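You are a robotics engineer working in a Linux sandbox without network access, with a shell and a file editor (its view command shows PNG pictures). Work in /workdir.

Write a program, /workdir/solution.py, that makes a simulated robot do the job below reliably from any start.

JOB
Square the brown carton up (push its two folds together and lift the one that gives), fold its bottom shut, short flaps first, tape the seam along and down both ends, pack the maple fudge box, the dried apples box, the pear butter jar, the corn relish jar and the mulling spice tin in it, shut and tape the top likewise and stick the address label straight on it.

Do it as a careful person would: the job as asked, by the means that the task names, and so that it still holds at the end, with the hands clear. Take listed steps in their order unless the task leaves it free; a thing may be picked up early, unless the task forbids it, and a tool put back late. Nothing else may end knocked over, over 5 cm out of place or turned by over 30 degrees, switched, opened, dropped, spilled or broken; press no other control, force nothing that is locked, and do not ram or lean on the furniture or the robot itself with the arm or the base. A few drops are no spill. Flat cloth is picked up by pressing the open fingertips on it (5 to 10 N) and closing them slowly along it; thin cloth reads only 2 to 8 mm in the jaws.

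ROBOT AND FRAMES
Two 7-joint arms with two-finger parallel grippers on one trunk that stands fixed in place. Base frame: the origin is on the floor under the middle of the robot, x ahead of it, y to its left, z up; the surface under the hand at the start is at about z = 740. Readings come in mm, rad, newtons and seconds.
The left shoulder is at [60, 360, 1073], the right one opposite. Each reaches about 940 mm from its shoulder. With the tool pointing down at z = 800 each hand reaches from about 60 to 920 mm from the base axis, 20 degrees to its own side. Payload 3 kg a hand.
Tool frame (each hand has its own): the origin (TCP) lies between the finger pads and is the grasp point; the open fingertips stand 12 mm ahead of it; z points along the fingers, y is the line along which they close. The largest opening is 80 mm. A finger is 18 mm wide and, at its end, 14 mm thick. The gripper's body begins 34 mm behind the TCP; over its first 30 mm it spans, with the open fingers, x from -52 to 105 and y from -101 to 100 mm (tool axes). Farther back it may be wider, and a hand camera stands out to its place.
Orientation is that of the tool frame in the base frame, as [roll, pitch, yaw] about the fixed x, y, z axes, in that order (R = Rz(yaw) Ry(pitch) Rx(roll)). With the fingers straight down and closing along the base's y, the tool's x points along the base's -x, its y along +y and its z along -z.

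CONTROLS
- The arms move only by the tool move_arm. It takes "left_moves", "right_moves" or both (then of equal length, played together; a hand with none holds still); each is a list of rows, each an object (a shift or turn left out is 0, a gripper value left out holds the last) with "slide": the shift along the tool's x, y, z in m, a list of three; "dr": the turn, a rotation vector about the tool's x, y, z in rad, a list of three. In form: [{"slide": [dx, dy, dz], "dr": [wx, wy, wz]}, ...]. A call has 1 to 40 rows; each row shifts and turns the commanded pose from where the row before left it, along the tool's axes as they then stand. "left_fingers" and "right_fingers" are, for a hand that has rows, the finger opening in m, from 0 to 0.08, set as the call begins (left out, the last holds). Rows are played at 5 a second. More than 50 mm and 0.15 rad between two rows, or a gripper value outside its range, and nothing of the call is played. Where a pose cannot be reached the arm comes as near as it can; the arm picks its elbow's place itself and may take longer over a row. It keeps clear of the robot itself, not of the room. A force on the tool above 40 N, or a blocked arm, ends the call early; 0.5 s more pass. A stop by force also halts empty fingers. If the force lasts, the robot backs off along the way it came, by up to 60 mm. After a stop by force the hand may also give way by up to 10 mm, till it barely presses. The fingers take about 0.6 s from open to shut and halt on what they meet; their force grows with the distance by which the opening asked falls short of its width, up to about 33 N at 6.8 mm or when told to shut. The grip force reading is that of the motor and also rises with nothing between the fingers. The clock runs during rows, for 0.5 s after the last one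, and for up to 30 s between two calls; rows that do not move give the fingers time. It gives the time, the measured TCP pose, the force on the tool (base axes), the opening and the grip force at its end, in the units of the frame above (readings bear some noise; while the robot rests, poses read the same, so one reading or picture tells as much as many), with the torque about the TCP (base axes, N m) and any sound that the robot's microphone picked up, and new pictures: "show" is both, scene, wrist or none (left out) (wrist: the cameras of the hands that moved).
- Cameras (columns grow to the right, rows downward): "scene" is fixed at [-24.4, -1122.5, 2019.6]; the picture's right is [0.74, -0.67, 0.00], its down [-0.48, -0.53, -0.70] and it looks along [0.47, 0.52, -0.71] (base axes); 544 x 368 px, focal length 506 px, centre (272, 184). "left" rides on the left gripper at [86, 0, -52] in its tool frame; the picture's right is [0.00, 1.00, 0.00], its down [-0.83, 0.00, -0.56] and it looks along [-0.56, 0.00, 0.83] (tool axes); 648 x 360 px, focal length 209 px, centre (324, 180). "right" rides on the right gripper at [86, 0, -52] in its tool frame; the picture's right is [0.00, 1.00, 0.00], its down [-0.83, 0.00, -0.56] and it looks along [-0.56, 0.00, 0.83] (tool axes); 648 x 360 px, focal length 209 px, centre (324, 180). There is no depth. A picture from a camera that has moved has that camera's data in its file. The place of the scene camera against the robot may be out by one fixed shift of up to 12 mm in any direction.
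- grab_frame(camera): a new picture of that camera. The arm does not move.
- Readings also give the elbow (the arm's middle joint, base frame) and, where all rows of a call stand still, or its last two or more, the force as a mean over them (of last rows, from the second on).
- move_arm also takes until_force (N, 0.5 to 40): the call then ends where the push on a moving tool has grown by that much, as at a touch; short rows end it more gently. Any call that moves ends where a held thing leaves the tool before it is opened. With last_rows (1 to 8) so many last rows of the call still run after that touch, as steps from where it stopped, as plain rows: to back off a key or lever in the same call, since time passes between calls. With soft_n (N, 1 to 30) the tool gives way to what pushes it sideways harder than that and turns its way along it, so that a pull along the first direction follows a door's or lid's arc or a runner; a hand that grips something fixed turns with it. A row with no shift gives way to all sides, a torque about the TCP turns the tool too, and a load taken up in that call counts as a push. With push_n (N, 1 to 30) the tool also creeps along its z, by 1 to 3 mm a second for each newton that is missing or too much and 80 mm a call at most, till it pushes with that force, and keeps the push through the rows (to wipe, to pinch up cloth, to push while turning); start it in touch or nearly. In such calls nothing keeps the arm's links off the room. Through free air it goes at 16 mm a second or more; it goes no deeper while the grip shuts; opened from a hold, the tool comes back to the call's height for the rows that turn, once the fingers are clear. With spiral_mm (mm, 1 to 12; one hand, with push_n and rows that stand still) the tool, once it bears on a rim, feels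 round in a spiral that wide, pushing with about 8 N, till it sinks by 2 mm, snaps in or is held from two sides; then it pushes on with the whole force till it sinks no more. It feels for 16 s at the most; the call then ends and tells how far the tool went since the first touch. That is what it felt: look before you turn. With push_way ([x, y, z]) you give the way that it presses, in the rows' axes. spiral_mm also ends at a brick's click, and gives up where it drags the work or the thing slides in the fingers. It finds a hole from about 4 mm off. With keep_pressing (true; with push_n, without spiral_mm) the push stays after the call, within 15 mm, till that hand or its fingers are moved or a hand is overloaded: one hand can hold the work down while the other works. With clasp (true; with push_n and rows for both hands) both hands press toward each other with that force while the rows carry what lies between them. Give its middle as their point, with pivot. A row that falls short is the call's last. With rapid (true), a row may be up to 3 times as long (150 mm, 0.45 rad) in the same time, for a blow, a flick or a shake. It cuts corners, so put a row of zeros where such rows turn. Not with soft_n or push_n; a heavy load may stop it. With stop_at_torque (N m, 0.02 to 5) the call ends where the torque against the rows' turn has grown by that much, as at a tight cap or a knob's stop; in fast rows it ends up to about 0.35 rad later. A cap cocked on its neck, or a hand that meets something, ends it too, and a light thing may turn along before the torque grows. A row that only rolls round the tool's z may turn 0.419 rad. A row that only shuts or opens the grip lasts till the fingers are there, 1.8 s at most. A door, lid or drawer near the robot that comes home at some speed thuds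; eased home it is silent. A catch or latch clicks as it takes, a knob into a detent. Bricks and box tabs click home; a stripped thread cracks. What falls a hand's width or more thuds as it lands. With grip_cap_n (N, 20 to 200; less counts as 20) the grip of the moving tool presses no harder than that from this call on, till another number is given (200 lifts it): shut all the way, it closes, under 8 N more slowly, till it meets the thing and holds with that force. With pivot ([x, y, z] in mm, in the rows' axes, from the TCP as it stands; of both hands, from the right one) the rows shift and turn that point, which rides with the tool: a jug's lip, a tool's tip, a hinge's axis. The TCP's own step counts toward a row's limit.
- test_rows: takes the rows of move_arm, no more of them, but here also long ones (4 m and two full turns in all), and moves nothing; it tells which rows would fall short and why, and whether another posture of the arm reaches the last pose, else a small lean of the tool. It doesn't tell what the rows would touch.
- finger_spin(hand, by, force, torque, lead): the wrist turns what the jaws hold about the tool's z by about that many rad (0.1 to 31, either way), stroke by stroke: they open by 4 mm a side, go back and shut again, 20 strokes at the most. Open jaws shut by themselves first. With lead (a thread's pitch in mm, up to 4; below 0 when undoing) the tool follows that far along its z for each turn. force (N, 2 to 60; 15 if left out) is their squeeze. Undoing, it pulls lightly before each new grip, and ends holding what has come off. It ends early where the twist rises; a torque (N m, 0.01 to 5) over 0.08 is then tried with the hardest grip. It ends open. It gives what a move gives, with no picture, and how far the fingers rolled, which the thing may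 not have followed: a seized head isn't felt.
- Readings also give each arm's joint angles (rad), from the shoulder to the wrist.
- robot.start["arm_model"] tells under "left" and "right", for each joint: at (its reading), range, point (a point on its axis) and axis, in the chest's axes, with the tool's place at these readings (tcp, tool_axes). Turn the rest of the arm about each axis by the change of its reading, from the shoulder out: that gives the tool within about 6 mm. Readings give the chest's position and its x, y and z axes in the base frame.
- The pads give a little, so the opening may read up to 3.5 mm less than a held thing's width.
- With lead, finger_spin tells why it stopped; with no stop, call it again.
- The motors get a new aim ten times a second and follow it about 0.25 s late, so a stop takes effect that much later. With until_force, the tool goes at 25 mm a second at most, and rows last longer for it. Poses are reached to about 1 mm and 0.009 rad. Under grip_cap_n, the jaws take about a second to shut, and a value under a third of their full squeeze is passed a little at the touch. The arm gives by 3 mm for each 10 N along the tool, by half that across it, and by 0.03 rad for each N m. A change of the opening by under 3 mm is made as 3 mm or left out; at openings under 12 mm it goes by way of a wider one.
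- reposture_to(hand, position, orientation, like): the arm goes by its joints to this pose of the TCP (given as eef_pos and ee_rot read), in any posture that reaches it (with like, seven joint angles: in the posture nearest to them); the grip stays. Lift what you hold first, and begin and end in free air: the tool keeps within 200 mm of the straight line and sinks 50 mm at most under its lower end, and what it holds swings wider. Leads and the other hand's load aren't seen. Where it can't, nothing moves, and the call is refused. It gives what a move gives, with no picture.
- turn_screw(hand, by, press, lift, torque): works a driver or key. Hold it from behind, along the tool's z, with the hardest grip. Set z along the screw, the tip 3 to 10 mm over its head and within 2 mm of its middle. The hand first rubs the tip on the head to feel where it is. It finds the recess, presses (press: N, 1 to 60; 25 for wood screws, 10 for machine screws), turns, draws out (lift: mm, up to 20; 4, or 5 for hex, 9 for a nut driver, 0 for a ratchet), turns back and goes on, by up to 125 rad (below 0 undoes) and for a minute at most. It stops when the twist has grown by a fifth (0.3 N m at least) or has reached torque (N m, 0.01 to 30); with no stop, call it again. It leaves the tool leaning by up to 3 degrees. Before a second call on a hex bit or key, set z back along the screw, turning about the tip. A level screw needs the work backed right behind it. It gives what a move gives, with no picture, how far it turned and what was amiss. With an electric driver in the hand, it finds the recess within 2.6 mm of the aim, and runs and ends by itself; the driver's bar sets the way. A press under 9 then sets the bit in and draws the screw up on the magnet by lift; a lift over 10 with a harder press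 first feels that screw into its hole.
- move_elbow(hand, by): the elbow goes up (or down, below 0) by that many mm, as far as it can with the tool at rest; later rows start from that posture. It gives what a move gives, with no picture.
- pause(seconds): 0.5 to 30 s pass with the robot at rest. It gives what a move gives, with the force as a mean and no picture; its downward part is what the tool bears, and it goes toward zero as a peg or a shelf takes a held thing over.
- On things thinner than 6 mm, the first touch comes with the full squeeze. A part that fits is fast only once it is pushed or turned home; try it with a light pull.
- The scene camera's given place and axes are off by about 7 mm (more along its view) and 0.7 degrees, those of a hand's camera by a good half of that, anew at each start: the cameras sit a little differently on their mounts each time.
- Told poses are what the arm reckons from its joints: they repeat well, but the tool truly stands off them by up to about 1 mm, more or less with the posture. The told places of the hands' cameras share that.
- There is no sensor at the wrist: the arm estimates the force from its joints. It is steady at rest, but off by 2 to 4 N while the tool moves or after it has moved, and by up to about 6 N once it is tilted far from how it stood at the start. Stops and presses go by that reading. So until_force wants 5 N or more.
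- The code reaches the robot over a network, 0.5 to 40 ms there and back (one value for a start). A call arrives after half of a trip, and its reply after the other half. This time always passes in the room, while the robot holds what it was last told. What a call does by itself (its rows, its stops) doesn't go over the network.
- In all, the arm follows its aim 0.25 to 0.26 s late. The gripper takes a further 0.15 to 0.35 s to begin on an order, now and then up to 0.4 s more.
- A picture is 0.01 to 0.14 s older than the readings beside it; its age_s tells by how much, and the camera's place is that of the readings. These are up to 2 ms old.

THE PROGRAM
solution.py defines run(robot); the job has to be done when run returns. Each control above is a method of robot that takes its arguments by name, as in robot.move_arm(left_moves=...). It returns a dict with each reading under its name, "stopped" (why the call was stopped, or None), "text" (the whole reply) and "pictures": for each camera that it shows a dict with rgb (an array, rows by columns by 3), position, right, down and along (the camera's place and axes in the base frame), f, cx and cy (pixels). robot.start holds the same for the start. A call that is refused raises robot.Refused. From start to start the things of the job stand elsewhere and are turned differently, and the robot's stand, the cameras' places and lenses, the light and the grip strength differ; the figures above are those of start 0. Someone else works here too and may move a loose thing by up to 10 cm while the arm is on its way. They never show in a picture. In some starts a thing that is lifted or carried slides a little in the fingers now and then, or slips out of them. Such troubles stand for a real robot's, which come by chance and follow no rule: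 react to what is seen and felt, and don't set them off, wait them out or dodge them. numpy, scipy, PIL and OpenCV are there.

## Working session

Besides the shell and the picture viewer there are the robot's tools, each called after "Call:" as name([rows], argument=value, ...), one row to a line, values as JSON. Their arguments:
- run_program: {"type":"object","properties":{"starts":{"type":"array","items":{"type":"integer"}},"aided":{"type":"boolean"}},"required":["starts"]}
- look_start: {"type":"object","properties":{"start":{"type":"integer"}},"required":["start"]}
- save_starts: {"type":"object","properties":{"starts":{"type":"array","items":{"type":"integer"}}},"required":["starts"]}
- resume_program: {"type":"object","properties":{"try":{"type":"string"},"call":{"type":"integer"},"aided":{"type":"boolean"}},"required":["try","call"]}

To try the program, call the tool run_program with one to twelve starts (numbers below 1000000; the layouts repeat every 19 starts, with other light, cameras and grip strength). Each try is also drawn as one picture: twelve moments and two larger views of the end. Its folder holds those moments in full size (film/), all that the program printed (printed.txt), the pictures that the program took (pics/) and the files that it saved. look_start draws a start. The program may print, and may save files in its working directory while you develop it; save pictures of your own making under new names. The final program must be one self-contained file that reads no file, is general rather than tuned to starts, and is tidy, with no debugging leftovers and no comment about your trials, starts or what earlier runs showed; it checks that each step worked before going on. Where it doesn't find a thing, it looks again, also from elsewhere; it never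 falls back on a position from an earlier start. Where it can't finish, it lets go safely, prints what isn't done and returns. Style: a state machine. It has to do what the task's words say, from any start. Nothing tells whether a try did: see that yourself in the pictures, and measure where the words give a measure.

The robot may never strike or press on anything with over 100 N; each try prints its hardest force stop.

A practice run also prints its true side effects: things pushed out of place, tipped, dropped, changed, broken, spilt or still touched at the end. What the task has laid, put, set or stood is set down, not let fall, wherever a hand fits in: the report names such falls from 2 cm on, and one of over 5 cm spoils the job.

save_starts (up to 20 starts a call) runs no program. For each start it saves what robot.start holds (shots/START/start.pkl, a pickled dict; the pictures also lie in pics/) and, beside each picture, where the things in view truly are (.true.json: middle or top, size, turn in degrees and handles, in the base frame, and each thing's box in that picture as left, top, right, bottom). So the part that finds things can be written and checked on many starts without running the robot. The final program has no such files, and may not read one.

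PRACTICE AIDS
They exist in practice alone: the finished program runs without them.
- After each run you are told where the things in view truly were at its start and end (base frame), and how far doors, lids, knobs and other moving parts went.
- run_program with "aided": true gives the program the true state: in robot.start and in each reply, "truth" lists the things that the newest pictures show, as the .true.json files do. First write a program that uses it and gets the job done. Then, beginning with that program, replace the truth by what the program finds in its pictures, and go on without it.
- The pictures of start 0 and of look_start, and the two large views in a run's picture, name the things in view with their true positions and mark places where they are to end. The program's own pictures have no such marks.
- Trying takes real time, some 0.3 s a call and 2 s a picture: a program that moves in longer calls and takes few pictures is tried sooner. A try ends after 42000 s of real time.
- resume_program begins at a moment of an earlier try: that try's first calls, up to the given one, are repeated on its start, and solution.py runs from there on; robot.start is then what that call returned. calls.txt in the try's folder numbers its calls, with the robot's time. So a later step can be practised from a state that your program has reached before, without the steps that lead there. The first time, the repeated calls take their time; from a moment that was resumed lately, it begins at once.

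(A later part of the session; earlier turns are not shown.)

```bash
cd /workdir && cat src/70_job.py | head -340
```

```text
# ---------------------------------------------------------------- the job

ENDS = {LEFT: NEAR_END, RIGHT: FAR_END}
SIDES = {LEFT: LEFT_SIDE, RIGHT: RIGHT_SIDE}
STEPS = ("square the carton up", "fold the bottom shut", "tape the bottom", "pack the goods",
         "fold the top shut", "tape the top", "stick the label on")
PATIENCE = 5
LABEL_Y = -28.0
# The least angle at which short flaps stay out of the way of the long ones.
SHORT_FLAPS_SET = 47
# How the hands come down beside the carton to clasp it: height, dip and gap.
CLASP_WAY = ((250, 55, 70), (190, 35, 45), (134, 20, 20), (104, 16, 12))
# Where the roller is (x, height, lean) when the left camera looks at the gun.
GUN_SHOWN = (-70, 38, -10)


def nip(frame, along, height, pitch=40.0):
    """The pose with the fingertips at the edge of a sheet that runs along the x of a frame."""
    s, c = sin_cos(pitch)
    return tips_at(frame.at(along, 0, height), axes(frame.R[:, 0] * c - EZ * s, frame.R[:, 1]))


def clasp(frame, height, rolled, dip, gap):
    """The poses of two hands whose fingertips are a gap away from the long walls."""
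    across = frame.R[:, 1]
    reach = HALF_WIDE + BOARD + gap + 9 * abs(sin_cos(dip)[0])
    return {hand: tips_at(frame.at(0, side * reach, height),
                          turn(across, -rolled) @ down(yaw_of(-side * across), 90 - dip))
            for hand, side in ((LEFT, -1), (RIGHT, 1))}


class Job(Skills):
    """The state machine: each state does one step, checks it and gives the name of the next."""

    def __init__(self, robot):
        super().__init__(robot)
        self.state = self.resume = "survey"
        self.troubles = collections.Counter()
        self.visits = collections.Counter()
        self.done = set()
        self.shots, self.tools = [], []

    def step(self):
        """Runs one state. After a mishap the job goes on at the state that resume names."""
        state = self.state
        self.visits[state] += 1
        if state != "recover":
            self.resume = state
        try:
            require(self.visits[state] <= 30, "the step does not come to an end")
            self.state = getattr(self, state)()
        except (Trouble, self.body.robot.Refused) as trouble:
            print("%s: %s" % (state.replace("_", " "), trouble))
            self.troubles[state] += 1
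            self.state = "recover" if self.troubles[state] <= PATIENCE else "give_up"

    def recover(self):
        """Gets the hands free and looks where everything is now, from other places if it has to.

        While only the gun makes trouble, the left hand stays on the flaps.
        """
        if self.resume in ("fetch_gun", "stow_gun"):
            self.let_go([RIGHT])
            return self.resume
        self.let_go()
        if self.layout:
            self.look_round([STATIONS[(k - self.troubles["recover"]) % len(STATIONS)] for k in range(3)])
        return self.resume

    def give_up(self):
        with contextlib.suppress(Trouble, self.body.robot.Refused):
            self.let_go()
        return "report"

    def report(self):
        missing = [step for step in STEPS if step not in self.done]
        print("Not done: " + "; ".join(missing) if missing else "The parcel is done.")

    # ---- making room

    def survey(self):
        """Looks at the table, from one more place each time, and plans where the work is done."""
        seen = len(self.shots) // 2
        for station in STATIONS[seen:max(3, seen + 1)]:
            self.shots += self.visit(station)
            self.tools += [(self.body.pose(hand), self.body.width(hand)) for hand in HANDS]
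        require(self.eyes.calibrate(self.shots, self.tools), "the cameras do not see the finger pads")
        views = [self.eyes.develop(shot) for shot in self.shots]
        front, left = find_table_edges(views)
        area = front, 950, -500, left
        label, flat = find_label(views, area), find_flat_carton(views, area)
        gun = find_gun(views, (front, 950, -900, -300))
        require(label and flat and gun, "the label, the carton or the tape gun is not in sight")
        taken, goods = feeder_solids(label) + gun_solids(gun), the_goods()
        for good in goods:
            _, good.frame = find_good(views, good.shape, area, taken)
            require(good.frame, "the %s is not in sight" % good.name)
            taken += good.solids()
        self.layout = Layout(self.body, (front, left), label, gun, flat, goods)
        self.shots = []
        return "clear"

    def clear(self):
        """Moves one good out of the way, till all stand where they can be packed from."""
        goods = [good for good in self.layout.goods if not self.layout.is_ready(good)]
        if not goods:
            return "drag"
        self.make_ready(sorted(goods, key=lambda good: -good.frame.p[1]))
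        return "clear"

    def drag(self):
        """Draws the flat carton to where its near flaps stand out over the table's edge."""
        layout, body = self.layout, self.body

        def palm(frame, height):
            return tips_at(frame.at(110, 0, height), down(frame.yaw + 90))

        self.stand_by(LEFT)
        top = 2 * HALF_WIDE * sin_cos(self.opened)[0]
        self.travel({RIGHT: palm(layout.flat, top + 155)}, fingers={RIGHT: 80})
        self.see_lying(self.eyes.look(RIGHT), [self.opened], 110)
        off = layout.flat_site.inv() @ layout.flat
        if abs(off.p[0]) < 12 and abs(off.p[1]) < 5 and abs(off.yaw) < 3:
            return "square" if self.opened < 14 else "stand"
        body.go(RIGHT, palm(layout.flat, top + 67))
        if self.see_lying(self.eyes.look(RIGHT), [self.opened], 110):
            require(body.go(RIGHT, palm(layout.flat, 22), step=10, until_force=20), "the fingers met something")
            body.go(RIGHT, palm(layout.flat, 5), step=4)
            path = drag_path(layout.flat, layout.flat_site, layout.obstacles())
            body.go(RIGHT, *(palm(frame, 5) for frame in path), step=12, swing=3)
            layout.flat = layout.flat_site
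            body.go(RIGHT, palm(layout.flat, top + 45), step=15)
            if self.opened > 8:
                body.go(RIGHT, palm(layout.flat, top + 155))
                self.see_lying(self.eyes.look(RIGHT), np.arange(2, self.opened + 5, 8), 60)
        return "drag"

    # ---- squaring up

    def at_fold(self, hand, x, height, tilt=0.0):
        """The pose with the fingertips against a fold of the lying carton."""
        flat = self.layout.flat
        return tips_at(flat.at(x, 0, height), down(flat.yaw + (180 if hand == RIGHT else 0), tilt), edge=-9)

    def lifting_fold(self, opened, inward=0.0, under=22.0):
        """The pose that has the right fold raised by an angle, the fingertips some way under it."""
        s, c = sin_cos(opened)
        radius = np.interp(opened, (80, 100), (150, 140))
        lower = np.interp(opened, (75, 100), (under, -3))
        return self.at_fold(RIGHT, HALF_LONG - inward + radius * c + BOARD * s, radius * s - lower)

    def square(self):
        """Pushes the two folds together and lifts the right one, which gives."""
        body = self.body

        def push(keys, **options):
            return body.follow({LEFT: [self.at_fold(LEFT, *left) for left, _ in keys],
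                                RIGHT: [self.at_fold(RIGHT, *right) for _, right in keys]}, **options)

        def arc(angles):
            tilts = [min(28, angle / 2) for angle in angles]
            inward = np.interp(angles, (18, 30, 45), (12, 7, 5))
            body.follow({LEFT: [self.at_fold(LEFT, -110, 1 + 9 * tilt / 28, tilt) for tilt in tilts],
                         RIGHT: [self.lifting_fold(*key, 7) for key in zip(angles, inward)]}, step=12, swing=4)

        self.resume = "clear"
        self.travel({LEFT: self.at_fold(LEFT, -122, 70), RIGHT: self.at_fold(RIGHT, 272, 70)},
                    fingers=dict.fromkeys(HANDS, 60))
        if not self.see_lying(self.eyes.look(*HANDS), [self.opened], 110):
            return "drag"
        require(push([((-122, 70), (272, 70)), ((-120, 6), (270, 6))], step=10, until_force=12),
                "the fingers met something beside the carton")
        push([((-112, 3, -1), (260, 2, 2)), ((-108, -2, -1), (254, 2, 2)), ((-108, -2, -1), (224, 2, 2))], step=2)
        require(body.force(RIGHT) @ self.layout.flat.R[:, 0] > 12, "the folds are not between the hands")
        push([((-108, 0.3 * tilt - 2, tilt), (224, height, -tilt)) for height, tilt in
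              ((2, 0), (6, 0), (10, 1), (15, 2), (20, 3), (25, 4), (30, 6), (40, 9))], step=2, swing=1)
        arc(np.arange(21, 76, 3))
        arc(np.arange(72, 23, -3))
        push([((-125, 12, 10), (262, 58, 0)), ((-135, 140, 0), (280, 140, 0))], step=15)
        self.see_lying(self.eyes.look(*HANDS), np.arange(2, 50, 6))
        require(self.opened > 14, "the carton has not opened")
        return "stand"

    def stand(self):
        """Holds the carton by a flap, bends it past square so that it stays open, and stands it up."""
        layout, body = self.layout, self.body

        def pinch(inside):
            flat = layout.flat
            return Pose(flat.at(35, inside - LONG_HINGE - FLAP, 2), axes(flat.R[:, 1], -flat.R[:, 0]))

        self.resume = "clear"
        self.travel({LEFT: self.at_fold(LEFT, -135, 160), RIGHT: self.at_fold(RIGHT, 280, 140)})
        body.go(LEFT, pinch(-60).raised(900), pinch(-45), opening=28)
        body.settle(LEFT)
        self.see_lying(self.eyes.look(*HANDS), self.opened + np.array([-4, 0, 4]))
        require(pinch(10 + TIP).p[0] < layout.front - 2, "the flap does not stand out over the table's edge")
        self.pinch_flap(LEFT, pinch(-25), pinch(10))
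        outward = layout.flat.R[:, 0]
        first = self.lifting_fold(self.opened).moved(outward * 15)
        body.go(RIGHT, first.moved(outward * 15 + EZ * 60), first, step=20, opening=60)
        body.go(RIGHT, *map(self.lifting_fold, np.linspace(self.opened, 135, 22)), step=15)
        body.wait(8)
        body.go(RIGHT, *map(self.lifting_fold, range(130, 59, -5)), step=15)
        body.go(RIGHT, body.aim[RIGHT].moved(outward * 50), body.aim[RIGHT].moved(outward * 130 + EZ * 80))
        self.see_lying(self.eyes.look(RIGHT), np.arange(20, 105, 6))
        require(self.opened > 60, "the carton does not stay open")
        self.stand_by(RIGHT)

        grip, hinge = body.aim[LEFT], -outward
        body.shift(LEFT, EZ * 80, step=12)
        body.go(LEFT, *(Pose(grip.p + shift, turn(hinge, angle) @ grip.R)
                        for shift, angle in (((16, 30, 208), 45), ((36, 50, 288), 90))), step=15, swing=4)
        site = layout.first_site

        def hanging(height, lean):
            s, c = sin_cos(self.opened)
            return Pose(site.at(HALF_WIDE * c - 42, HALF_WIDE * s + 3, height), turn(site.R[:, 0], lean) @ down(FIRST_YAW + 178))

        body.go(LEFT, hanging(285, 3), step=15, swing=5)
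        require(body.width(LEFT) > 2, "the carton has slipped out")
        self.carton, self.resume = Carton(site, self.opened), "bottom_short"
        body.go(LEFT, hanging(258, 3), hanging(251, 0), step=4, until_force=8)
        body.grip(LEFT, 30)
        body.go(LEFT, hanging(330, 0))
        return "bottom_short"

    # ---- shutting

    def bottom_short(self):
        """Pushes both short flaps down at once, from the ends, which also keeps the carton square."""
        carton, body, site = self.carton, self.body, self.layout.first_site

        def pushing(angle, radius, tilt=68):
            return {hand: self.on_flap(end, angle, radius, tilt) for hand, end in ENDS.items()}

        self.watch(dict.fromkeys(ENDS.values(), (-10, 90)), range(-4, 5))
        if min(carton.upper[end] for end in ENDS.values()) > SHORT_FLAPS_SET:
            require(abs(carton.skew - 90) < 8, "the carton is not square")
            self.done.add("square the carton up")
            return "turn"
        if not within(carton.frame, site, 28, 4):
            self.carry_by_flap(RIGHT_SIDE, site)
        elif self.approach(pushing(-28, 125, 20), dict.fromkeys(HANDS, 60)):
            body.together([pushing(-28, 125, 20), pushing(-26, 62)], step=20)
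            body.together([pushing(*key) for key in ((-8, 57), (14, 56), (30, 38), (50, 37), (70, 36),
                                                     (90, 34), (105, 32, 65), (118, 30, 61))], step=5)
            body.together([pushing(90, 32), pushing(40, 42), pushing(-25, 72, 55), pushing(-26, 140, 20)], step=20)
            carton.skew, carton.upper[FAR_END], carton.upper[NEAR_END] = 89, 55, 55
        return "bottom_short"

    def turn(self):
        """Takes the carton to where it is taped."""
        if within(self.carton.frame, self.layout.tape_site, 12, 3):
            return "long_flaps"
        self.carry_by_flap(RIGHT_SIDE, self.layout.tape_site)
        return "turn"

    def long_flaps(self):
        """Folds the long flaps over the short ones, and leaves the left hand on them."""
        carton, body = self.carton, self.body

        def over_short_flaps(height):
            return self.on_top(LEFT_SIDE, 0, -42, height)

        def right_flap(keys):
            return [self.on_flap(RIGHT_SIDE, *key, -28, 9 if key[0] > -40 else None) for key in keys]

        def left_flap(keys):
            return [self.on_flap(LEFT_SIDE, *key, 20) for key in keys]

        def hook(angle, radius):
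            finger = carton.frame.R[:, 1] * (40 + np.clip(angle / 3, 0, 4))
            return tips_at(carton.on_flap(LEFT_SIDE, angle, radius, 62) + finger,
                           down(carton.inward(NEAR_END), 28), edge=9)

        if not self.approach({LEFT: over_short_flaps(110), RIGHT: right_flap([(-50, 170, 40)])[0]},
                             {LEFT: 80, RIGHT: 70}):
            return "long_flaps"
        if carton.upper[RIGHT_SIDE] < -15:
            keys = [(-95, 120, 55), (-98, 58, 60), (-75, 56, 62), (-50, 58, 68), (-25, 54, 74), (0, 62, 78)]
        else:
            keys = [(-30, 100, 65), (-22, 72, 78), (0, 68, 78)]
        keys += [(15, 62, 78), (30, 57, 78), (45, 53, 78), (62, 49, 82), (78, 45, 86), (94, 42, 89)]
        body.go(RIGHT, *right_flap(keys[:2]), step=30)
        if carton.upper[LEFT_SIDE] < 20:
            body.go(LEFT, over_short_flaps(110), over_short_flaps(55), step=30)
            body.go(LEFT, over_short_flaps(-7), step=8)
        body.go(RIGHT, *right_flap(keys[2:]), step=6)
        body.go(LEFT, over_short_flaps(120), step=20)
        if carton.upper[LEFT_SIDE] < -15:
            body.go(LEFT, *left_flap([(-40, 170, 20), (-95, 120, 50), (-98, 58, 55)]), step=30)
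            body.go(LEFT, *left_flap([(angle, 56, 55) for angle in (-75, -50, -25, 0, 25)] + [(50, 52, 55)]), step=8)
            body.go(LEFT, *left_flap([(0, 80, 50), (-10, 130, 30)]), step=30)
        body.go(LEFT, hook(-8, 125), hook(-20, 66), step=30)
        body.go(LEFT, *(hook(*key) for key in ((0, 64), (20, 60), (45, 52), (70, 44), (92, 40))), step=6)
        across = carton.frame.R[:, 1]
        body.go(RIGHT, *(body.aim[RIGHT].moved(EZ * 8 + across * out) for out in (3, 73)), step=30)
        body.shift(LEFT, EZ * -7, step=4)
        carton.upper = list(SHUT)
        if not within(carton.frame, self.layout.tape_site, 20, 5):
            body.shift(RIGHT, across * 130)
            self.draw_along(LEFT, self.layout.tape_site)
        body.travel({RIGHT: self.watch_pose(RIGHT)}, TABLE + carton.top + 100, fingers={RIGHT: 80})
        self.see_carton(self.eyes.look(*HANDS), dict.fromkeys(SIDES.values(), (-30, 93)))
        require(min(carton.upper) > 60, "a long flap is not down")
        carton.upper = list(SHUT)
        self.done.add("fold the %s shut" % carton.upper_end)
        self.stand_by(RIGHT)
        return "fetch_gun"

    # ---- taping

    def fetch_gun(self):
        """Lifts the tape gun, after towing it nearer if it lies out of reach."""
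        self.look_at_gun()
        if not self.hand_reaches(self.layout.gun @ GUN_GRIP):
            self.tow_gun(self.gun_place())
        elif self.lift_gun():
            return "hang_gun"
        return "fetch_gun"

    def hang_gun(self):
        """Turns the roller downward, and undoes the gun's droop by laying its side against the carton."""
        body = self.body
        self.resume = "fetch_gun"
        body.go(RIGHT, GUN_READY @ self.gun_grip, step=15, swing=4)
        self.swing_gun(self.gun_beside(65))
        self.hanging_joints = body.joints(RIGHT)
        body.go(RIGHT, self.gun_beside(-2), step=5)
        body.go(RIGHT, self.gun_beside(15), self.gun_beside(15).moved(EZ * 65), step=15)
        return "start_tape"

    def start_tape(self):
        """Rolls the tape up the far end, listening whether it comes off the roll, and over the edge."""
        carton, body = self.carton, self.body
        self.resume = "long_flaps" if self.troubles["start_tape"] % 2 else "fetch_gun"
        self.roll(GUN_SHOWN, step=20)
```

```bash
cd /workdir && cat src/70_job.py | tail -n +341
```

```text
        self.see_gun_hanging(self.eyes.look(LEFT))
        width = body.width(RIGHT)
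        lean = next((lean for lean in range(-56, -30, 4) if body.can_go(
            RIGHT, self.roller_pose(-140, 20, lean), self.roller_pose(-140, -LEG, lean - 1))), -30)
        self.roll((-138, 20, lean), (-138, -LEG, lean), step=15)
        self.roll((-134, -LEG, lean))
        touch = self.bear_on((-130, -LEG), lean, (1, 0), SIDE_GIVE, 3)
        self.gun_grip = self.gun_grip.moved(-EX * (touch + ROLLER_OUT) / sin_cos(lean)[0])
        require(any(self.climb(lean, width) for _ in range(3)), "the tape does not come off the roll")
        carton.taped = True
        body.sounds.clear()
        clear = ROLLER_RADIUS + TWIST_SAG * max(0, body.width(RIGHT) - width)
        self.roll((4 - ROLLER_OUT, clear, lean), (-104, clear + 4, 0.6 * lean), (-97, 17, -10))
        depth = ROLLER_RADIUS + USUAL_DEPTH - self.bear_on((-97, 13), -10, (0, -1), END_GIVE, 5)
        slid = USUAL_DEPTH - self.roll_pressing([(x, ROLLER_RADIUS, -10, 90) for x in (-92, -82, -60)], depth)
        require(body.sounds["rip"] and not body.sounds["snap"], "the tape has not come over the edge")
        self.gun_grip = self.gun_grip.moved(-EX * slid)
        carton.frame = carton.frame @ Pose(-EX * slid * sin_cos(lean)[0])
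        return "run_tape"

    def run_tape(self):
        """Runs the tape along the seam and down the near end, and cuts it."""
        body, top = self.body, ROLLER_RADIUS
        seam, across, _ = self.carton.frame.R.T
        self.resume = "long_flaps"
        depth = self.roll_pressing([(x, top, -10, 90) for x in (-30, -4)], USUAL_DEPTH)

        body.shift(LEFT, EZ * 35 + seam * 20, step=8)
        body.settle(LEFT)
        body.shift(LEFT, seam * 20 - across * 140, opening=20)
        body.go(LEFT, *(self.on_top(LEFT_SIDE, 30, *key, 55) for key in ((-110, 40), (-62, 12))), step=30)
        body.go(LEFT, self.on_top(LEFT_SIDE, 30, -62, -9, 55), step=4)

        stretch = [(x, top, lean, 90) for x, lean in ((18, -5), (38, 0), (63, 8), (83, 14), (98, 20))]
        depth = self.roll_pressing(stretch, depth)
        self.roll((112, top - depth, 30), (123, 2, 45), (125, -6, 65), (125, -8, 86))
        near = self.bear_on((121, -8), 86, (-1, 0), END_GIVE, 4)
        stretch = [(near, height, 86, 180) for height in (-12, -22, -38, -56)]
        near += USUAL_DEPTH - self.roll_pressing(stretch, USUAL_DEPTH)
        self.roll((near - 6, -56, 52))
        body.sounds.clear()
        for lean in (44, 39, 35, 31, 27):
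            self.roll((near - 6 + (44 - lean) * 0.3, -56, lean), swing=2)
            if body.sounds["snap"]:
                return "stow_gun"
        raise Trouble("the tape has not been cut")

    def stow_gun(self):
        """Brings the tape gun back to its place."""
        layout = self.layout
        if self.gun_grip:
            self.return_gun()
        self.look_at_gun()
        if within(layout.gun, layout.gun_home, 20, 6):
            self.gun_stowed = True
            return "check_tape"
        if within(layout.gun, layout.gun_home, 150, 40) or not self.hand_reaches(layout.gun @ GUN_GRIP):
            self.tow_gun(layout.gun_home)
        else:
            self.lift_gun()
        return "stow_gun"

    def check_tape(self):
        """Takes the hand off the flaps, and looks whether the tape covers the seam and reaches down both ends."""
        carton, step = self.carton, "tape the " + self.carton.upper_end
        self.body.go(LEFT, self.body.aim[LEFT].ahead(-30), step=8)
        self.stand_by(*HANDS)
        seam, *ends = carton.tape_shown(self.watch())
        self.visits[step] += 1
        if seam > 0.85 and min(ends) > 0.6:
            self.done.add(step)
        elif self.visits[step] < 3:
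            print("A stretch of tape is missing.")
            return "long_flaps"
        return "label" if carton.lower == SHUT else "flip"

    # ---- packing

    def swivel(self):
        """Pushes the carton's far end round, so that the left hand reaches its side."""
        carton, body = self.carton, self.body

        def pushing(frame, height, dip, gap):
            return clasp(frame @ Pose(-EX * 45), height, 0, dip, gap)[RIGHT]

        self.stand_by(LEFT)
        if self.approach({RIGHT: pushing(carton.frame, *CLASP_WAY[0])}, {RIGHT: 80}):
            body.go(RIGHT, *(pushing(carton.frame, *key) for key in CLASP_WAY), step=15)
            frames = [carton.frame.swung(carton.frame.at(140, 0, 0), EZ, angle) for angle in (0, 5, 10, 15)]
            body.go(RIGHT, *(pushing(frame, *CLASP_WAY[-1][:2], 0) for frame in frames), step=4)
            carton.frame = frames[-1]
            body.go(RIGHT, *(pushing(carton.frame, *key) for key in CLASP_WAY[::-1]), step=15)
            self.watch()
        return "flip"

    def flip(self):
        """Takes the carton between the fingertips of both hands and rolls it over."""
        carton, body = self.carton, self.body
        (low, dip, _), squeeze = CLASP_WAY[-1], -4.0
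        high = carton.top - BOARD / 2 - low

        def way_down():
            return [clasp(carton.frame, height, 0, *key) for height, *key in CLASP_WAY]

        left = [poses[LEFT] for poses in way_down()]
        if not all(body.reaches(LEFT, pose, 15) for pose in (left[0].raised(self.free_height), *left)):
            return "swivel"
        if not self.approach(way_down()[0], dict.fromkeys(HANDS, 80)):
            return "flip"
        start, goal = carton.frame, self.layout.pack_site
        body.together(way_down()[1:], step=15)
        body.settle(*HANDS)
        body.together([clasp(start, low, 0, dip, squeeze)], step=4)
        body.together([clasp(start, low + 40, 0, dip, squeeze)], step=6)
        body.together([clasp(start.toward(goal, min(1, rolled / 60)),
                             np.interp(rolled, (0, 40, 100, 180), (low + 40, 190, 180, high + 40)),
                             rolled, np.interp(rolled, (0, 90), (dip, -dip)), squeeze)
                       for rolled in range(10, 181, 10)], step=12, swing=4)
        body.together([clasp(goal, high, 180, -dip, squeeze)], step=6)
        body.together([clasp(goal, high, 180, -dip, 10)], step=4)
        carton.frame, carton.skew, carton.upper, carton.lower = goal, 180 - carton.skew, list(STRAIGHT), SHUT
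        carton.taped, self.resume = False, "fold_out"
        body.together([clasp(goal, 150, 180, -25, 50), clasp(goal, 300, 180, -55, 110)])
        self.stand_by(*HANDS)
        self.watch(skews=range(-2, 3))
        return "fold_out"

    def fold_out(self):
        """Bends the long flaps outward, so that a hand fits into the carton."""
        carton, body = self.carton, self.body

        def spreading(angle, radius):
            edge = np.interp(angle, (-100, -50), (-9, 9))
            return {hand: tips_at(carton.on_flap(side, angle, radius, face=-1), down(carton.inward(side), 15), edge)
                    for hand, side in SIDES.items()}

        if not self.approach(spreading(6, 115), dict.fromkeys(HANDS, 60)):
            return "fold_out"
        body.together([spreading(6, 115), spreading(8, 60)], step=15)
        body.together([spreading(*key) for key in ((0, 60), (-20, 58), (-45, 55), (-70, 52), (-90, 50),
                                                   (-105, 48), (-120, 46), (-135, 45), (-155, 45))], step=6)
        body.together([spreading(*key) for key in ((-120, 50), (-90, 55), (-60, 70), (-50, 130))], step=10)
        carton.upper = [-78, 0, -78, 0]
        self.watch(dict.fromkeys(SIDES.values(), (-110, 10)))
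        require(max(carton.upper[side] for side in SIDES.values()) < -62, "a long flap has not stayed out")
        return "pack"

    def pack(self):
        """Puts the next good into the carton."""
        carton, body = self.carton, self.body
        good = next((good for good in self.layout.goods if not good.packed), None)
        if good is None:
            self.done.add("pack the goods")
            return "top_short"
        if not within(carton.frame, self.layout.pack_site, 25, 8):
            self.carry_by_flap(FAR_END, self.layout.pack_site)
            return "pack"
        grasp = self.layout.packing_grasp(good, self.carton_room())
        if grasp is None:
            self.make_ready([good])
            return "pack"
        self.travel({RIGHT: self.beside()}, fingers={RIGHT: 80})
        if not self.take(LEFT, good, grasp):
            return "pack"
        x, y, pitch = SLOTS[good.name]
        facing = FAR_END if x > 0 else NEAR_END
        lowest = 82 + abs(pitch) / 4
        entry = carton.on_flap(LEFT_SIDE, carton.upper[LEFT_SIDE], FLAP)[2] - TABLE + 12 + good.shape.height

        def carried(x, y, height):
            pose = grasp_pose(good, carton.frame @ Pose((x, y, 0)), grasp._replace(yaw=carton.inward(facing)))
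            return pose.raised(TABLE + height)

        def over_slot(height):
            outward = np.interp(height, (lowest, lowest + 14), (0, 6)) if y < 0 else 0
            return carried(x, y - outward, height)

        spots = (carton.frame.at(along, across, 0) for across in (-225, -260, -295) for along in (-10, 25, -45))
        self.carry_low(LEFT, [body.aim[LEFT].moved(spot - good.frame.p) for spot in spots], (25,))
        from_x, from_y, _ = carton.frame.inv() @ body.aim[LEFT].p
        body.travel({LEFT: carried((from_x + x) / 2 if from_y < -150 else from_x, min(from_y, -150), entry)},
                    TABLE + entry, step=30)
        body.go(LEFT, carried(x, -135, entry), over_slot(entry), step=30)
        require(self.see_carton(self.eyes.look(*HANDS, hidden=self.load(LEFT))), "the carton has been moved")
        body.go(LEFT, over_slot(entry), step=20)
        body.settle(LEFT)
        require(body.go(LEFT, over_slot(lowest + 26), step=5, until_force=8), "the %s does not go in" % good.name)
        body.go(LEFT, over_slot(lowest + 14), over_slot(lowest), step=3, until_force=15)
        self.release(LEFT, 4)
        good.packed = True
        body.go(LEFT, body.aim[LEFT].raised(TABLE + 125), step=10)
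        body.go(LEFT, body.aim[LEFT].raised(self.free_height))
        return "pack"

    def top_short(self):
        """Folds both short flaps down at once from above, so far that they stay low."""
        carton, body = self.carton, self.body

        def pushing(angle, radius):
            return {LEFT: self.on_flap(NEAR_END, angle, radius, 28),
                    RIGHT: self.on_flap(FAR_END, angle, radius, np.interp(angle, (-15, 20), (-4, 4)))}

        self.watch(dict.fromkeys(SIDES.values(), (-110, -40)))
        if not self.approach(pushing(-10, 115), dict.fromkeys(HANDS, 50)):
            return "top_short"
        body.together([pushing(-10, 115), pushing(-14, 60)], step=15)
        body.together([pushing(*key) for key in ((0, 58), (20, 56), (45, 50), (70, 42), (90, 34),
                                                 (105, 30), (120, 30))], step=6)
        body.together([pushing(*key) for key in ((90, 28), (40, 40), (-10, 80), (-15, 130))], step=15)
        carton.upper[FAR_END] = carton.upper[NEAR_END] = 55
        self.watch(dict.fromkeys(ENDS.values(), (0, 90)))
        require(min(carton.upper[end] for end in ENDS.values()) > SHORT_FLAPS_SET, "a short flap has not stayed down")
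        return "long_flaps"

    # ---- the label

    def label(self):
        """Peels the label off its feeder and lays it on the carton, along the seam."""
        layout, carton, body = self.layout, self.carton, self.body
        lane = [part for key in ((-8, LABEL_HIGH + 18), (11, LABEL_HIGH))
                for part in hand_solids(20, nip(layout.label, *key))]
        if clearance(lane, self.carton_room()) < 10:
            return "shift_carton"
        self.travel({LEFT: nip(layout.label, -50, LABEL_HIGH + 90, 45), RIGHT: self.beside()},
                    fingers={LEFT: 80, RIGHT: 80})
        if not self.see_label(self.eyes.look(*HANDS)):
            return "label"
        sheet = layout.label.moved(EZ * LABEL_HIGH)
        body.go(LEFT, nip(sheet, -20, 45), step=20, opening=20)
        body.go(LEFT, nip(sheet, -8, 18), nip(sheet, 11, 0), step=5)
        body.grip(LEFT, 0)
        peeled = [nip(sheet, 23 + run - (11 + run) / 2, (11 + run) * 0.866) for run in (30, 60, 95)]
        body.go(LEFT, *peeled, nip(sheet, 40, 130), step=4)
        self.see_carton(self.eyes.look(RIGHT))
        place = carton.frame @ level(LABEL_LONG / 2, LABEL_Y, carton.top, 180)
        body.go(LEFT, nip(sheet, 40, 160), nip(place, 42, 120), step=20, swing=4)
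        body.settle(LEFT)
        body.go(LEFT, *(nip(place, *key) for key in ((42, 70), (38, 60), (28, 45), (20, 28), (15, 18))), step=4)
        body.grip(LEFT, 8)
        self.resume = "wipe"
        body.go(LEFT, nip(place, -10, 20), step=4)
        body.go(LEFT, nip(place, -40, 60), step=8)
        body.go(LEFT, self.on_top(NEAR_END, 70, LABEL_Y, 70, 30))
        return "wipe"

    def shift_carton(self):
        """Draws the shut carton out of the way of the hand that takes the label."""
        carton, body, layout = self.carton, self.body, self.layout
        lane = hand_solids(20, nip(layout.label, -8, LABEL_HIGH + 18))
        sites = [level(layout.front + 110, y, TABLE, 180) for y in range(-100, -400, -15)]
        self.stand_by(LEFT)
        if self.approach({RIGHT: self.on_top(NEAR_END, 0, 0, 70)}, {RIGHT: 80}):
            body.go(RIGHT, self.on_top(NEAR_END, 0, 0, 8), step=20)
            body.go(RIGHT, self.on_top(NEAR_END, 0, 0, -6), step=4)
            self.draw_along(RIGHT, max(sites, key=lambda site: clearance(lane, carton.solids(site), 35.0)))
            body.shift(RIGHT, EZ * 65, step=15)
            self.watch()
        return "label"

    def wipe(self):
        """Holds the carton, presses the label down from its middle to both ends, and checks how it lies."""
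        carton, body = self.carton, self.body

        def finger(x, height):
            return self.on_top(NEAR_END, x, LABEL_Y, height, 30)

        def holding(height):
            return self.on_top(RIGHT_SIDE, 0, 66, height, 65)

        body.travel({LEFT: finger(0, 30), RIGHT: holding(15)}, TABLE + carton.top + 80, fingers={LEFT: 0, RIGHT: 60})
        body.go(RIGHT, holding(-6), step=4)
        for opening in (0, 26, 48):
            body.grip(LEFT, opening)
            for end in (-1, 1):
                body.go(LEFT, finger(0, 8), finger(0, -3), finger(end * 60, -3), step=5)
                body.go(LEFT, finger(end * 60, 14), finger(0, 14), step=20)
        body.together([{LEFT: finger(0, 80), RIGHT: holding(60)}], step=15)
        sheet = carton.find_label(self.watch())
        self.resume = "label"
        require(sheet, "the label is not on the carton")
        if abs(sheet.yaw) > 5:
            print("The label is %.0f degrees askew." % abs(sheet.yaw))
        self.done.add("stick the label on")
        return "finish"

    def finish(self):
        self.stand_by(*HANDS)
        return "report"


def run(robot):
    job = Job(robot)
    while job.state:
        job.step()
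```

```bash
cd /workdir && cat src/45_body.py src/dbg.py
```

```text
# ---------------------------------------------------------------- the robot

REST = {LEFT: Pose((520, 330, 1060), down(0)), RIGHT: Pose((540, -480, 1060), down(0))}
REST_JOINTS = np.radians([0, 0, 0, 130, 0, 50, 0])
MIDDLE_YAW = {LEFT: -75.0, RIGHT: 50.0}
YAW_RANGE = 150.0


class Trouble(Exception):
    """A step did not work as planned."""


def rows_through(poses):
    """The rows that take a tool from the first of these poses through the others."""
    steps = [a.inv() @ b for a, b in zip(poses, poses[1:])]
    return [{"slide": (step.p / 1000).tolist(), "dr": Rotation.from_matrix(step.R).as_rotvec().tolist()}
            for step in steps]


class Body:
    """The two arms, moved along poses given in the base frame."""

    def __init__(self, robot):
        self.robot = robot
        self.state = robot.start
        self.aim = {hand: self.pose(hand) for hand in HANDS}
        self.sounds = collections.Counter()
        chest = Pose(robot.start["chest position"])
        self.chain = {hand: Chain(robot.start["arm_model"][hand], chest) for hand in HANDS}

    def pose(self, hand):
        R = Rotation.from_euler("xyz", self.state[hand + "_ee_rot"]).as_matrix()
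        return Pose(self.state[hand + "_eef_pos"], R)

    def force(self, hand):
        return np.array(self.state[hand + "_contact_force"])

    def width(self, hand):
        return self.state[hand + "_width"]

    def joints(self, hand):
        return np.array(self.state[hand + "_joint angles"])

    def reaches(self, hand, pose, spare=0.0):
        """Whether a hand reaches a pose with so many mm to spare."""
        if abs(wrap(look_yaw(pose) - MIDDLE_YAW[hand])) > YAW_RANGE:
            return False
        chain = self.chain[hand]
        return chain.solve(pose.moved(unit(pose.p - chain.points[1]) * spare), REST_JOINTS) is not None

    def can_go(self, hand, *poses):
        """Asks the robot whether a hand could go through these poses from where it is."""
        answer = self.robot.test_rows(**{hand + "_moves": rows_through([self.aim[hand], *poses])})
        return "fall short" not in answer["text"]

    def solids(self, hand):
        """The gripper, then the wrist and the forearm."""
        tool = self.pose(hand)
        points = self.chain[hand].forward(self.joints(hand))[1]
        forearm = points[3] - points[5]
        return hand_solids(self.width(hand), tool) + [
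            drum(0, 0, 55, -270, -100, tool),
            drum(0, 0, 70, -70, np.linalg.norm(forearm), Pose(points[5], axes(forearm, EZ)))]

    def settle(self, *hands):
        """In free air, takes the measured poses as the commanded ones."""
        for hand in hands:
            self.aim[hand] = self.pose(hand)

    def play(self, tracks, fingers=None, **options):
        """Plays one pose a row for each hand; gives False if a touch that was asked for ended it."""
        count = len(next(iter(tracks.values())))
        for first in range(0, count, 40):
            call = dict(options)
            for hand, poses in tracks.items():
                stretch = poses[first:first + 40]
                call[hand + "_moves"] = rows_through([self.aim[hand], *stretch])
                self.aim[hand] = stretch[-1]
                if fingers and hand in fingers and first == 0:
                    call[hand + "_fingers"] = fingers[hand] / 1000
            self.state = self.robot.move_arm(**call)
            for line in re.findall("^heard.*", self.state["text"], re.MULTILINE):
                self.sounds.update(re.findall("[a-z]+", line))
            short = "short by" in self.state["text"]
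            if short or self.state["stopped"]:
                self.settle(*tracks)
                if short or "until_force" not in options:
                    raise Trouble("a move was cut short: %s" % (self.state["stopped"] or "out of reach"))
                return False
        return True

    def follow(self, paths, step=40.0, swing=8.0, **options):
        """Moves hands through equally many waypoints, by step mm and swing degrees a row at most."""
        tracks = {hand: [] for hand in paths}
        last = {hand: self.aim[hand] for hand in paths}
        for waypoints in zip(*paths.values()):
            gaps = [last[hand].gap(pose) for hand, pose in zip(paths, waypoints)]
            rows = max(1, *(math.ceil(max(mm / step, deg / swing) - 1e-6) for mm, deg in gaps))
            for hand, pose in zip(paths, waypoints):
                tracks[hand] += [last[hand].toward(pose, (i + 1) / rows) for i in range(rows)]
                last[hand] = pose
        return self.play(tracks, **options)

    def together(self, keys, **options):
        """Moves both hands through a list of {hand: pose}."""
        return self.follow({hand: [key[hand] for key in keys] for hand in HANDS}, **options)

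    def go(self, hand, *poses, opening=None, **options):
        fingers = None if opening is None else {hand: opening}
        return self.follow({hand: poses}, fingers=fingers, **options)

    def shift(self, hand, by, **options):
        return self.go(hand, self.aim[hand].moved(by), **options)

    def travel(self, poses, height, **options):
        """Takes one or both hands up to a height, over, and slowly down to these poses."""
        rows = max(1, *(math.ceil((height - pose.p[2]) / 13) for pose in poses.values()))
        paths = {}
        for hand, pose in poses.items():
            first, last = (end.raised(max(end.p[2], height)) for end in (self.aim[hand], pose))
            paths[hand] = [first, halfway(hand, first, last)] + [last.toward(pose, i / rows) for i in range(rows + 1)]
        self.follow(paths, **options)
        self.settle(*poses)

    def rest(self, hand, pose=None, like=REST_JOINTS):
        """Goes by the joints, through free air, to a pose in the usual posture or in one like another."""
        pose = pose or REST[hand]
        solved = self.chain[hand].solve(pose, like)
        self.state = self.robot.reposture_to(
            hand=hand, position=pose.p.tolist(), like=(like if solved is None else solved).tolist(),
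            orientation=Rotation.from_matrix(pose.R).as_euler("xyz").tolist())
        self.settle(hand)

    def wait(self, seconds):
        self.state = self.robot.pause(seconds=seconds)

    def grip(self, hand, opening, **options):
        """Sets the opening with the hand at rest, and gives the width that results."""
        self.play({hand: [self.aim[hand]] * 3}, {hand: opening}, **options)
        return self.width(hand)


def look_yaw(pose):
    """The yaw that a hand faces, as down() takes it."""
    return yaw_of(pose.R[:, 1]) - 90


def halfway(hand, first, last):
    """The pose between two others, the wrist turning the way it can."""
    a, b = (wrap(look_yaw(end) - MIDDLE_YAW[hand]) for end in (first, last))
    return first.swung(first.p, EZ, (b - a) / 2).toward(last.swung(last.p, EZ, (a - b) / 2), 0.5)


class Eyes:
    """The hands' cameras, corrected for their mounts and their colour casts."""

    def __init__(self, body):
        self.body = body
        self.mount = {hand: Pose() for hand in HANDS}
        self.gain = {hand: np.ones(3) for hand in HANDS}

    def shoot(self, hand):
        picture = self.body.robot.grab_frame(camera=hand)["pictures"][hand]
        other = RIGHT if hand == LEFT else LEFT
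        return hand, picture, self.body.solids(hand)[:8] + self.body.solids(other)

    def develop(self, shot):
        hand, picture, robot_parts = shot
        view = View(picture, self.mount[hand], self.gain[hand])
        view.cover(robot_parts)
        return view

    def look(self, *hands, hidden=()):
        views = [self.develop(self.shoot(hand)) for hand in hands]
        for view in views:
            view.cover(hidden)
        return views

    def calibrate(self, shots, tools):
        """Takes shots of the table, each with its tool pose and opening; tells whether it worked."""
        views = [self.develop(shot) for shot in shots]
        mounts = find_mounts([(shot[0], view, *tool) for shot, view, tool in zip(shots, views, tools)])
        if mounts is None:
            return False
        grid = table_grid(np.arange(600, 900, 6), np.arange(-600, 280, 6), TABLE)
        for hand in HANDS:
            wood = np.vstack([view.read(view.rgb, grid)[view.read(view.free, grid) > 0]
                              for shot, view in zip(shots, views) if shot[0] == hand])
            self.mount[hand] = self.mount[hand] @ mounts[hand]
            self.gain[hand] = self.gain[hand] * WOOD / np.median(wood, 0)
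        return True


# ---------------------------------------------------------------- debugging
import io, pickle, base64, zlib, time, traceback
np.set_printoptions(precision=1, suppress=True, linewidth=200)
CHECKPOINT, STOP_AT, HOOK = None, (), None
TRUTH, NOW, RECORDS = {}, {}, []
def log(*a):
    with open("log.txt", "a") as f: print(*a, file=f)
def short(n):
    w = n.split()[2:]
    return ("k" if w[0] == "back" else w[0][0]) + w[1][0]
class Spy:
    def __init__(s, robot, n=0):
        s.robot, s.n, s.start, s.Refused, s.t, s.last = robot, n, robot.start, robot.Refused, 0, ""
    def __getattr__(s, name):
        def call(**k):
            try: r = getattr(s.robot, name)(**k)
            finally: s.n += 1
            s.t = r.get("time_s", s.t)
            if name == "grab_frame":
                if s.last != name: NOW.clear()
                for t in r.get("truth", []): TRUTH[t["name"]] = NOW[t["name"]] = t
                r["pictures"][k["camera"]]["n"] = s.n
            elif name == "test_rows":
                log("  #%d test" % s.n, r["text"][:80].replace("\n", " "))
            else:
                out = "  #%d t=%.0f" % (s.n, s.t) + (" repose" if name == "reposture_to" else "")
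                for h in HANDS:
                    if h + "_moves" in k or k.get("hand") == h:
                        p = np.array(r[h + "_eef_pos"])
                        out += " %s%s e%s F%s w%.1f" % (h[0].upper(), np.round(p).astype(int), p - s.body.aim[h].p, np.array(r[h + "_contact_force"]), r[h + "_width"]) + (" g%.0f" % r[h + "_grasp_force"] if h + "_fingers" in k and r[h + "_grasp_force"] > 5 else "")
                known = ("time_s", "left_", "right_", "chest", "left joints", "right joints", "stops so far")
                log(out, " | ".join(l for l in r["text"].split("\n") if not l.startswith(known))[:260])
            s.last = name
            return r
        return call
class Packer(pickle.Pickler):
    def persistent_id(s, o):
        if isinstance(o, Spy): return "SPY"
        if isinstance(o, type) and o.__name__ in globals() and o.__module__ == Pose.__module__: return o.__name__
def pack_obj(o):
    f = io.BytesIO(); Packer(f).dump(o); return zlib.compress(f.getvalue())
def unpack_obj(b, spy=None):
    u = pickle.Unpickler(io.BytesIO(zlib.decompress(b))); u.persistent_load = lambda k: spy if k == "SPY" else globals()[k]
    return u.load()
_develop = Eyes.develop
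def develop(s, shot):
    v = _develop(s, shot); v.meta = (shot[1].get("n"), shot[0], v.frame, s.gain[shot[0]], np.packbits(v.free)); return v
Eyes.develop = develop
def flaps_now():
    return " ".join(sorted("%s%d" % (short(n), t["now"]) for n, t in NOW.items() if "now" in t and n.startswith("brown carton") and t["now"] != 0))
def off(name, frame, key="centre"):
    t = NOW.get(name)
    return "-" if not t else "%s yaw%+.0f tilt%d" % (frame.inv() @ vec(*(t[key][0] if key == "handles" else t[key])), wrap(t["yaw"] - frame.yaw, 180), t["tilt"])
SCORE = [0]
_fit = fit
def fit(*a, **k):
    r = _fit(*a, **k); SCORE[0] = r[1]; return r
def spy_on(name, tell):
    inner = getattr(Skills, name)
    def outer(s, *a, **k):
        views = next(x for x in a if isinstance(x, list) and isinstance(x[0], View)); t0 = time.process_time()
        rec = dict(kind=name, state=s.state, views=[v.meta for v in views], args=copy.deepcopy([x for x in a if x is not views]), carton=copy.deepcopy(s.carton), flat=s.layout.flat, gun=s.layout.gun, truth=dict(NOW))
        RECORDS.append(rec)
        try:
            r = inner(s, *a, **k); return r
        finally:
            rec["after"] = copy.deepcopy(s.carton)
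            log(" >#%d %s %s sc%.2f %.1fs" % (s.body.robot.n, name, tell(s, *a), SCORE[0], time.process_time() - t0))
    setattr(Skills, name, outer)
spy_on("see_good", lambda s, g, *a: "%s %s %s true %s" % (g.name[:5], g.shape[:4] if g.fallen else "", g.frame.p[:2], off(g.name, g.frame)))
for _n in ("see_lying",): spy_on(_n, lambda s, *a: "%s %.1f op%d true %s %s" % (s.layout.flat.p[:2], s.layout.flat.yaw, s.opened, off("brown carton", s.layout.flat), flaps_now()))
spy_on("see_gun", lambda s, *a: "%s %.1f true %s" % (s.layout.gun.p[:2], s.layout.gun.yaw, off("red tape gun", s.layout.gun, "handles")))
spy_on("see_carton", lambda s, *a: "%s %.1f sk%d %s true %s %s" % (s.carton.frame.p[:2], s.carton.frame.yaw, s.carton.skew, np.array(s.carton.upper, int), off("brown carton", s.carton.frame), flaps_now()))
spy_on("see_label", lambda s, *a: "%s %.1f true %s" % (s.layout.label.p[:2], s.layout.label.yaw, off("address label", s.layout.label)))
def tell_on(cls, name, tell):
    inner = getattr(cls, name)
    def outer(s, *a, **k):
        r = inner(s, *a, **k); log(" >", name, tell(s, r, *a)); return r
    setattr(cls, name, outer)
tell_on(Carton, "tape_shown", lambda s, r, *a: np.array(r) * 100)
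tell_on(Carton, "find_label", lambda s, r, *a: r and "%s %.1f true %s" % (r.p, r.yaw, off("address label", s.frame)))
tell_on(Skills, "roll", lambda s, r, *a: "%s push %.1f %.1f" % (np.array(a[-1]), s.roller_push((1, 0)), s.roller_push((0, -1))))
def run(robot):
    if CHECKPOINT:
        spy = Spy(robot, CHECKPOINT[0]); job = unpack_obj(base64.b64decode(CHECKPOINT[1]), spy)
    else:
        spy = Spy(robot); job = Job(spy)
    spy.body = job.body
    if not hasattr(job.body, 'sounds'): job.body.sounds = collections.Counter()
    if job.carton and not hasattr(job.carton, 'taped'): job.carton.taped = False
    if HOOK: HOOK(job)
    while job.state and job.state not in STOP_AT:
        state = job.state; t0 = time.time()
        log("== %s #%d t=%.0f" % (state, spy.n, spy.t), *[np.degrees(job.body.joints(h)).astype(int) for h in HANDS])
        try: job.step()
        except Exception: print(traceback.format_exc()[-900:]); job.state = None
        if state == "survey" and job.layout:
            L = job.layout; NOW.update(TRUTH)
            log(" > edges", L.front, L.left, "sites", L.flat_site.p[:2], L.pack_site.p[:2], "label", off("address label", L.label), "flat", off("brown carton", L.flat), "gun", off("red tape gun", L.gun, "handles"), *[off(g.name, g.frame)[:12] for g in L.goods])
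        if job.state:
            job.body.state = {k: v for k, v in job.body.state.items() if k not in ("pictures", "truth")}
            open("ck_%d_%s.bin" % (spy.n, job.state), "wb").write(pack_obj(job))
        open("seen.bin", "wb").write(pack_obj(RECORDS))
        log("   (%.0f s)" % (time.time() - t0))
    print("ended #%d t=%.0f" % (spy.n, spy.t))
def _hang(s, views, _f=Skills.see_gun_hanging):
    t0 = time.process_time()
    RECORDS.append(dict(kind="hanging", views=[v.meta for v in views], tool=s.body.pose(RIGHT), truth=dict(NOW), carton=copy.deepcopy(s.carton)))
    r = _f(s, views); t = NOW.get("red tape gun"); G = s.body.pose(RIGHT) @ GUN_GRIP.inv()
    log(" >#%d hanging %s true %s %.1fs" % (s.body.robot.n, r, t and "%s %s in fit %s" % (G.inv() @ vec(*t["handles"][0]), G.inv() @ vec(*t["centre"]), s.held_gun.inv() @ vec(*t["centre"])), time.process_time() - t0))
    RECORDS[-1]["grip"] = s.gun_grip
    return r
Skills.see_gun_hanging = _hang
```

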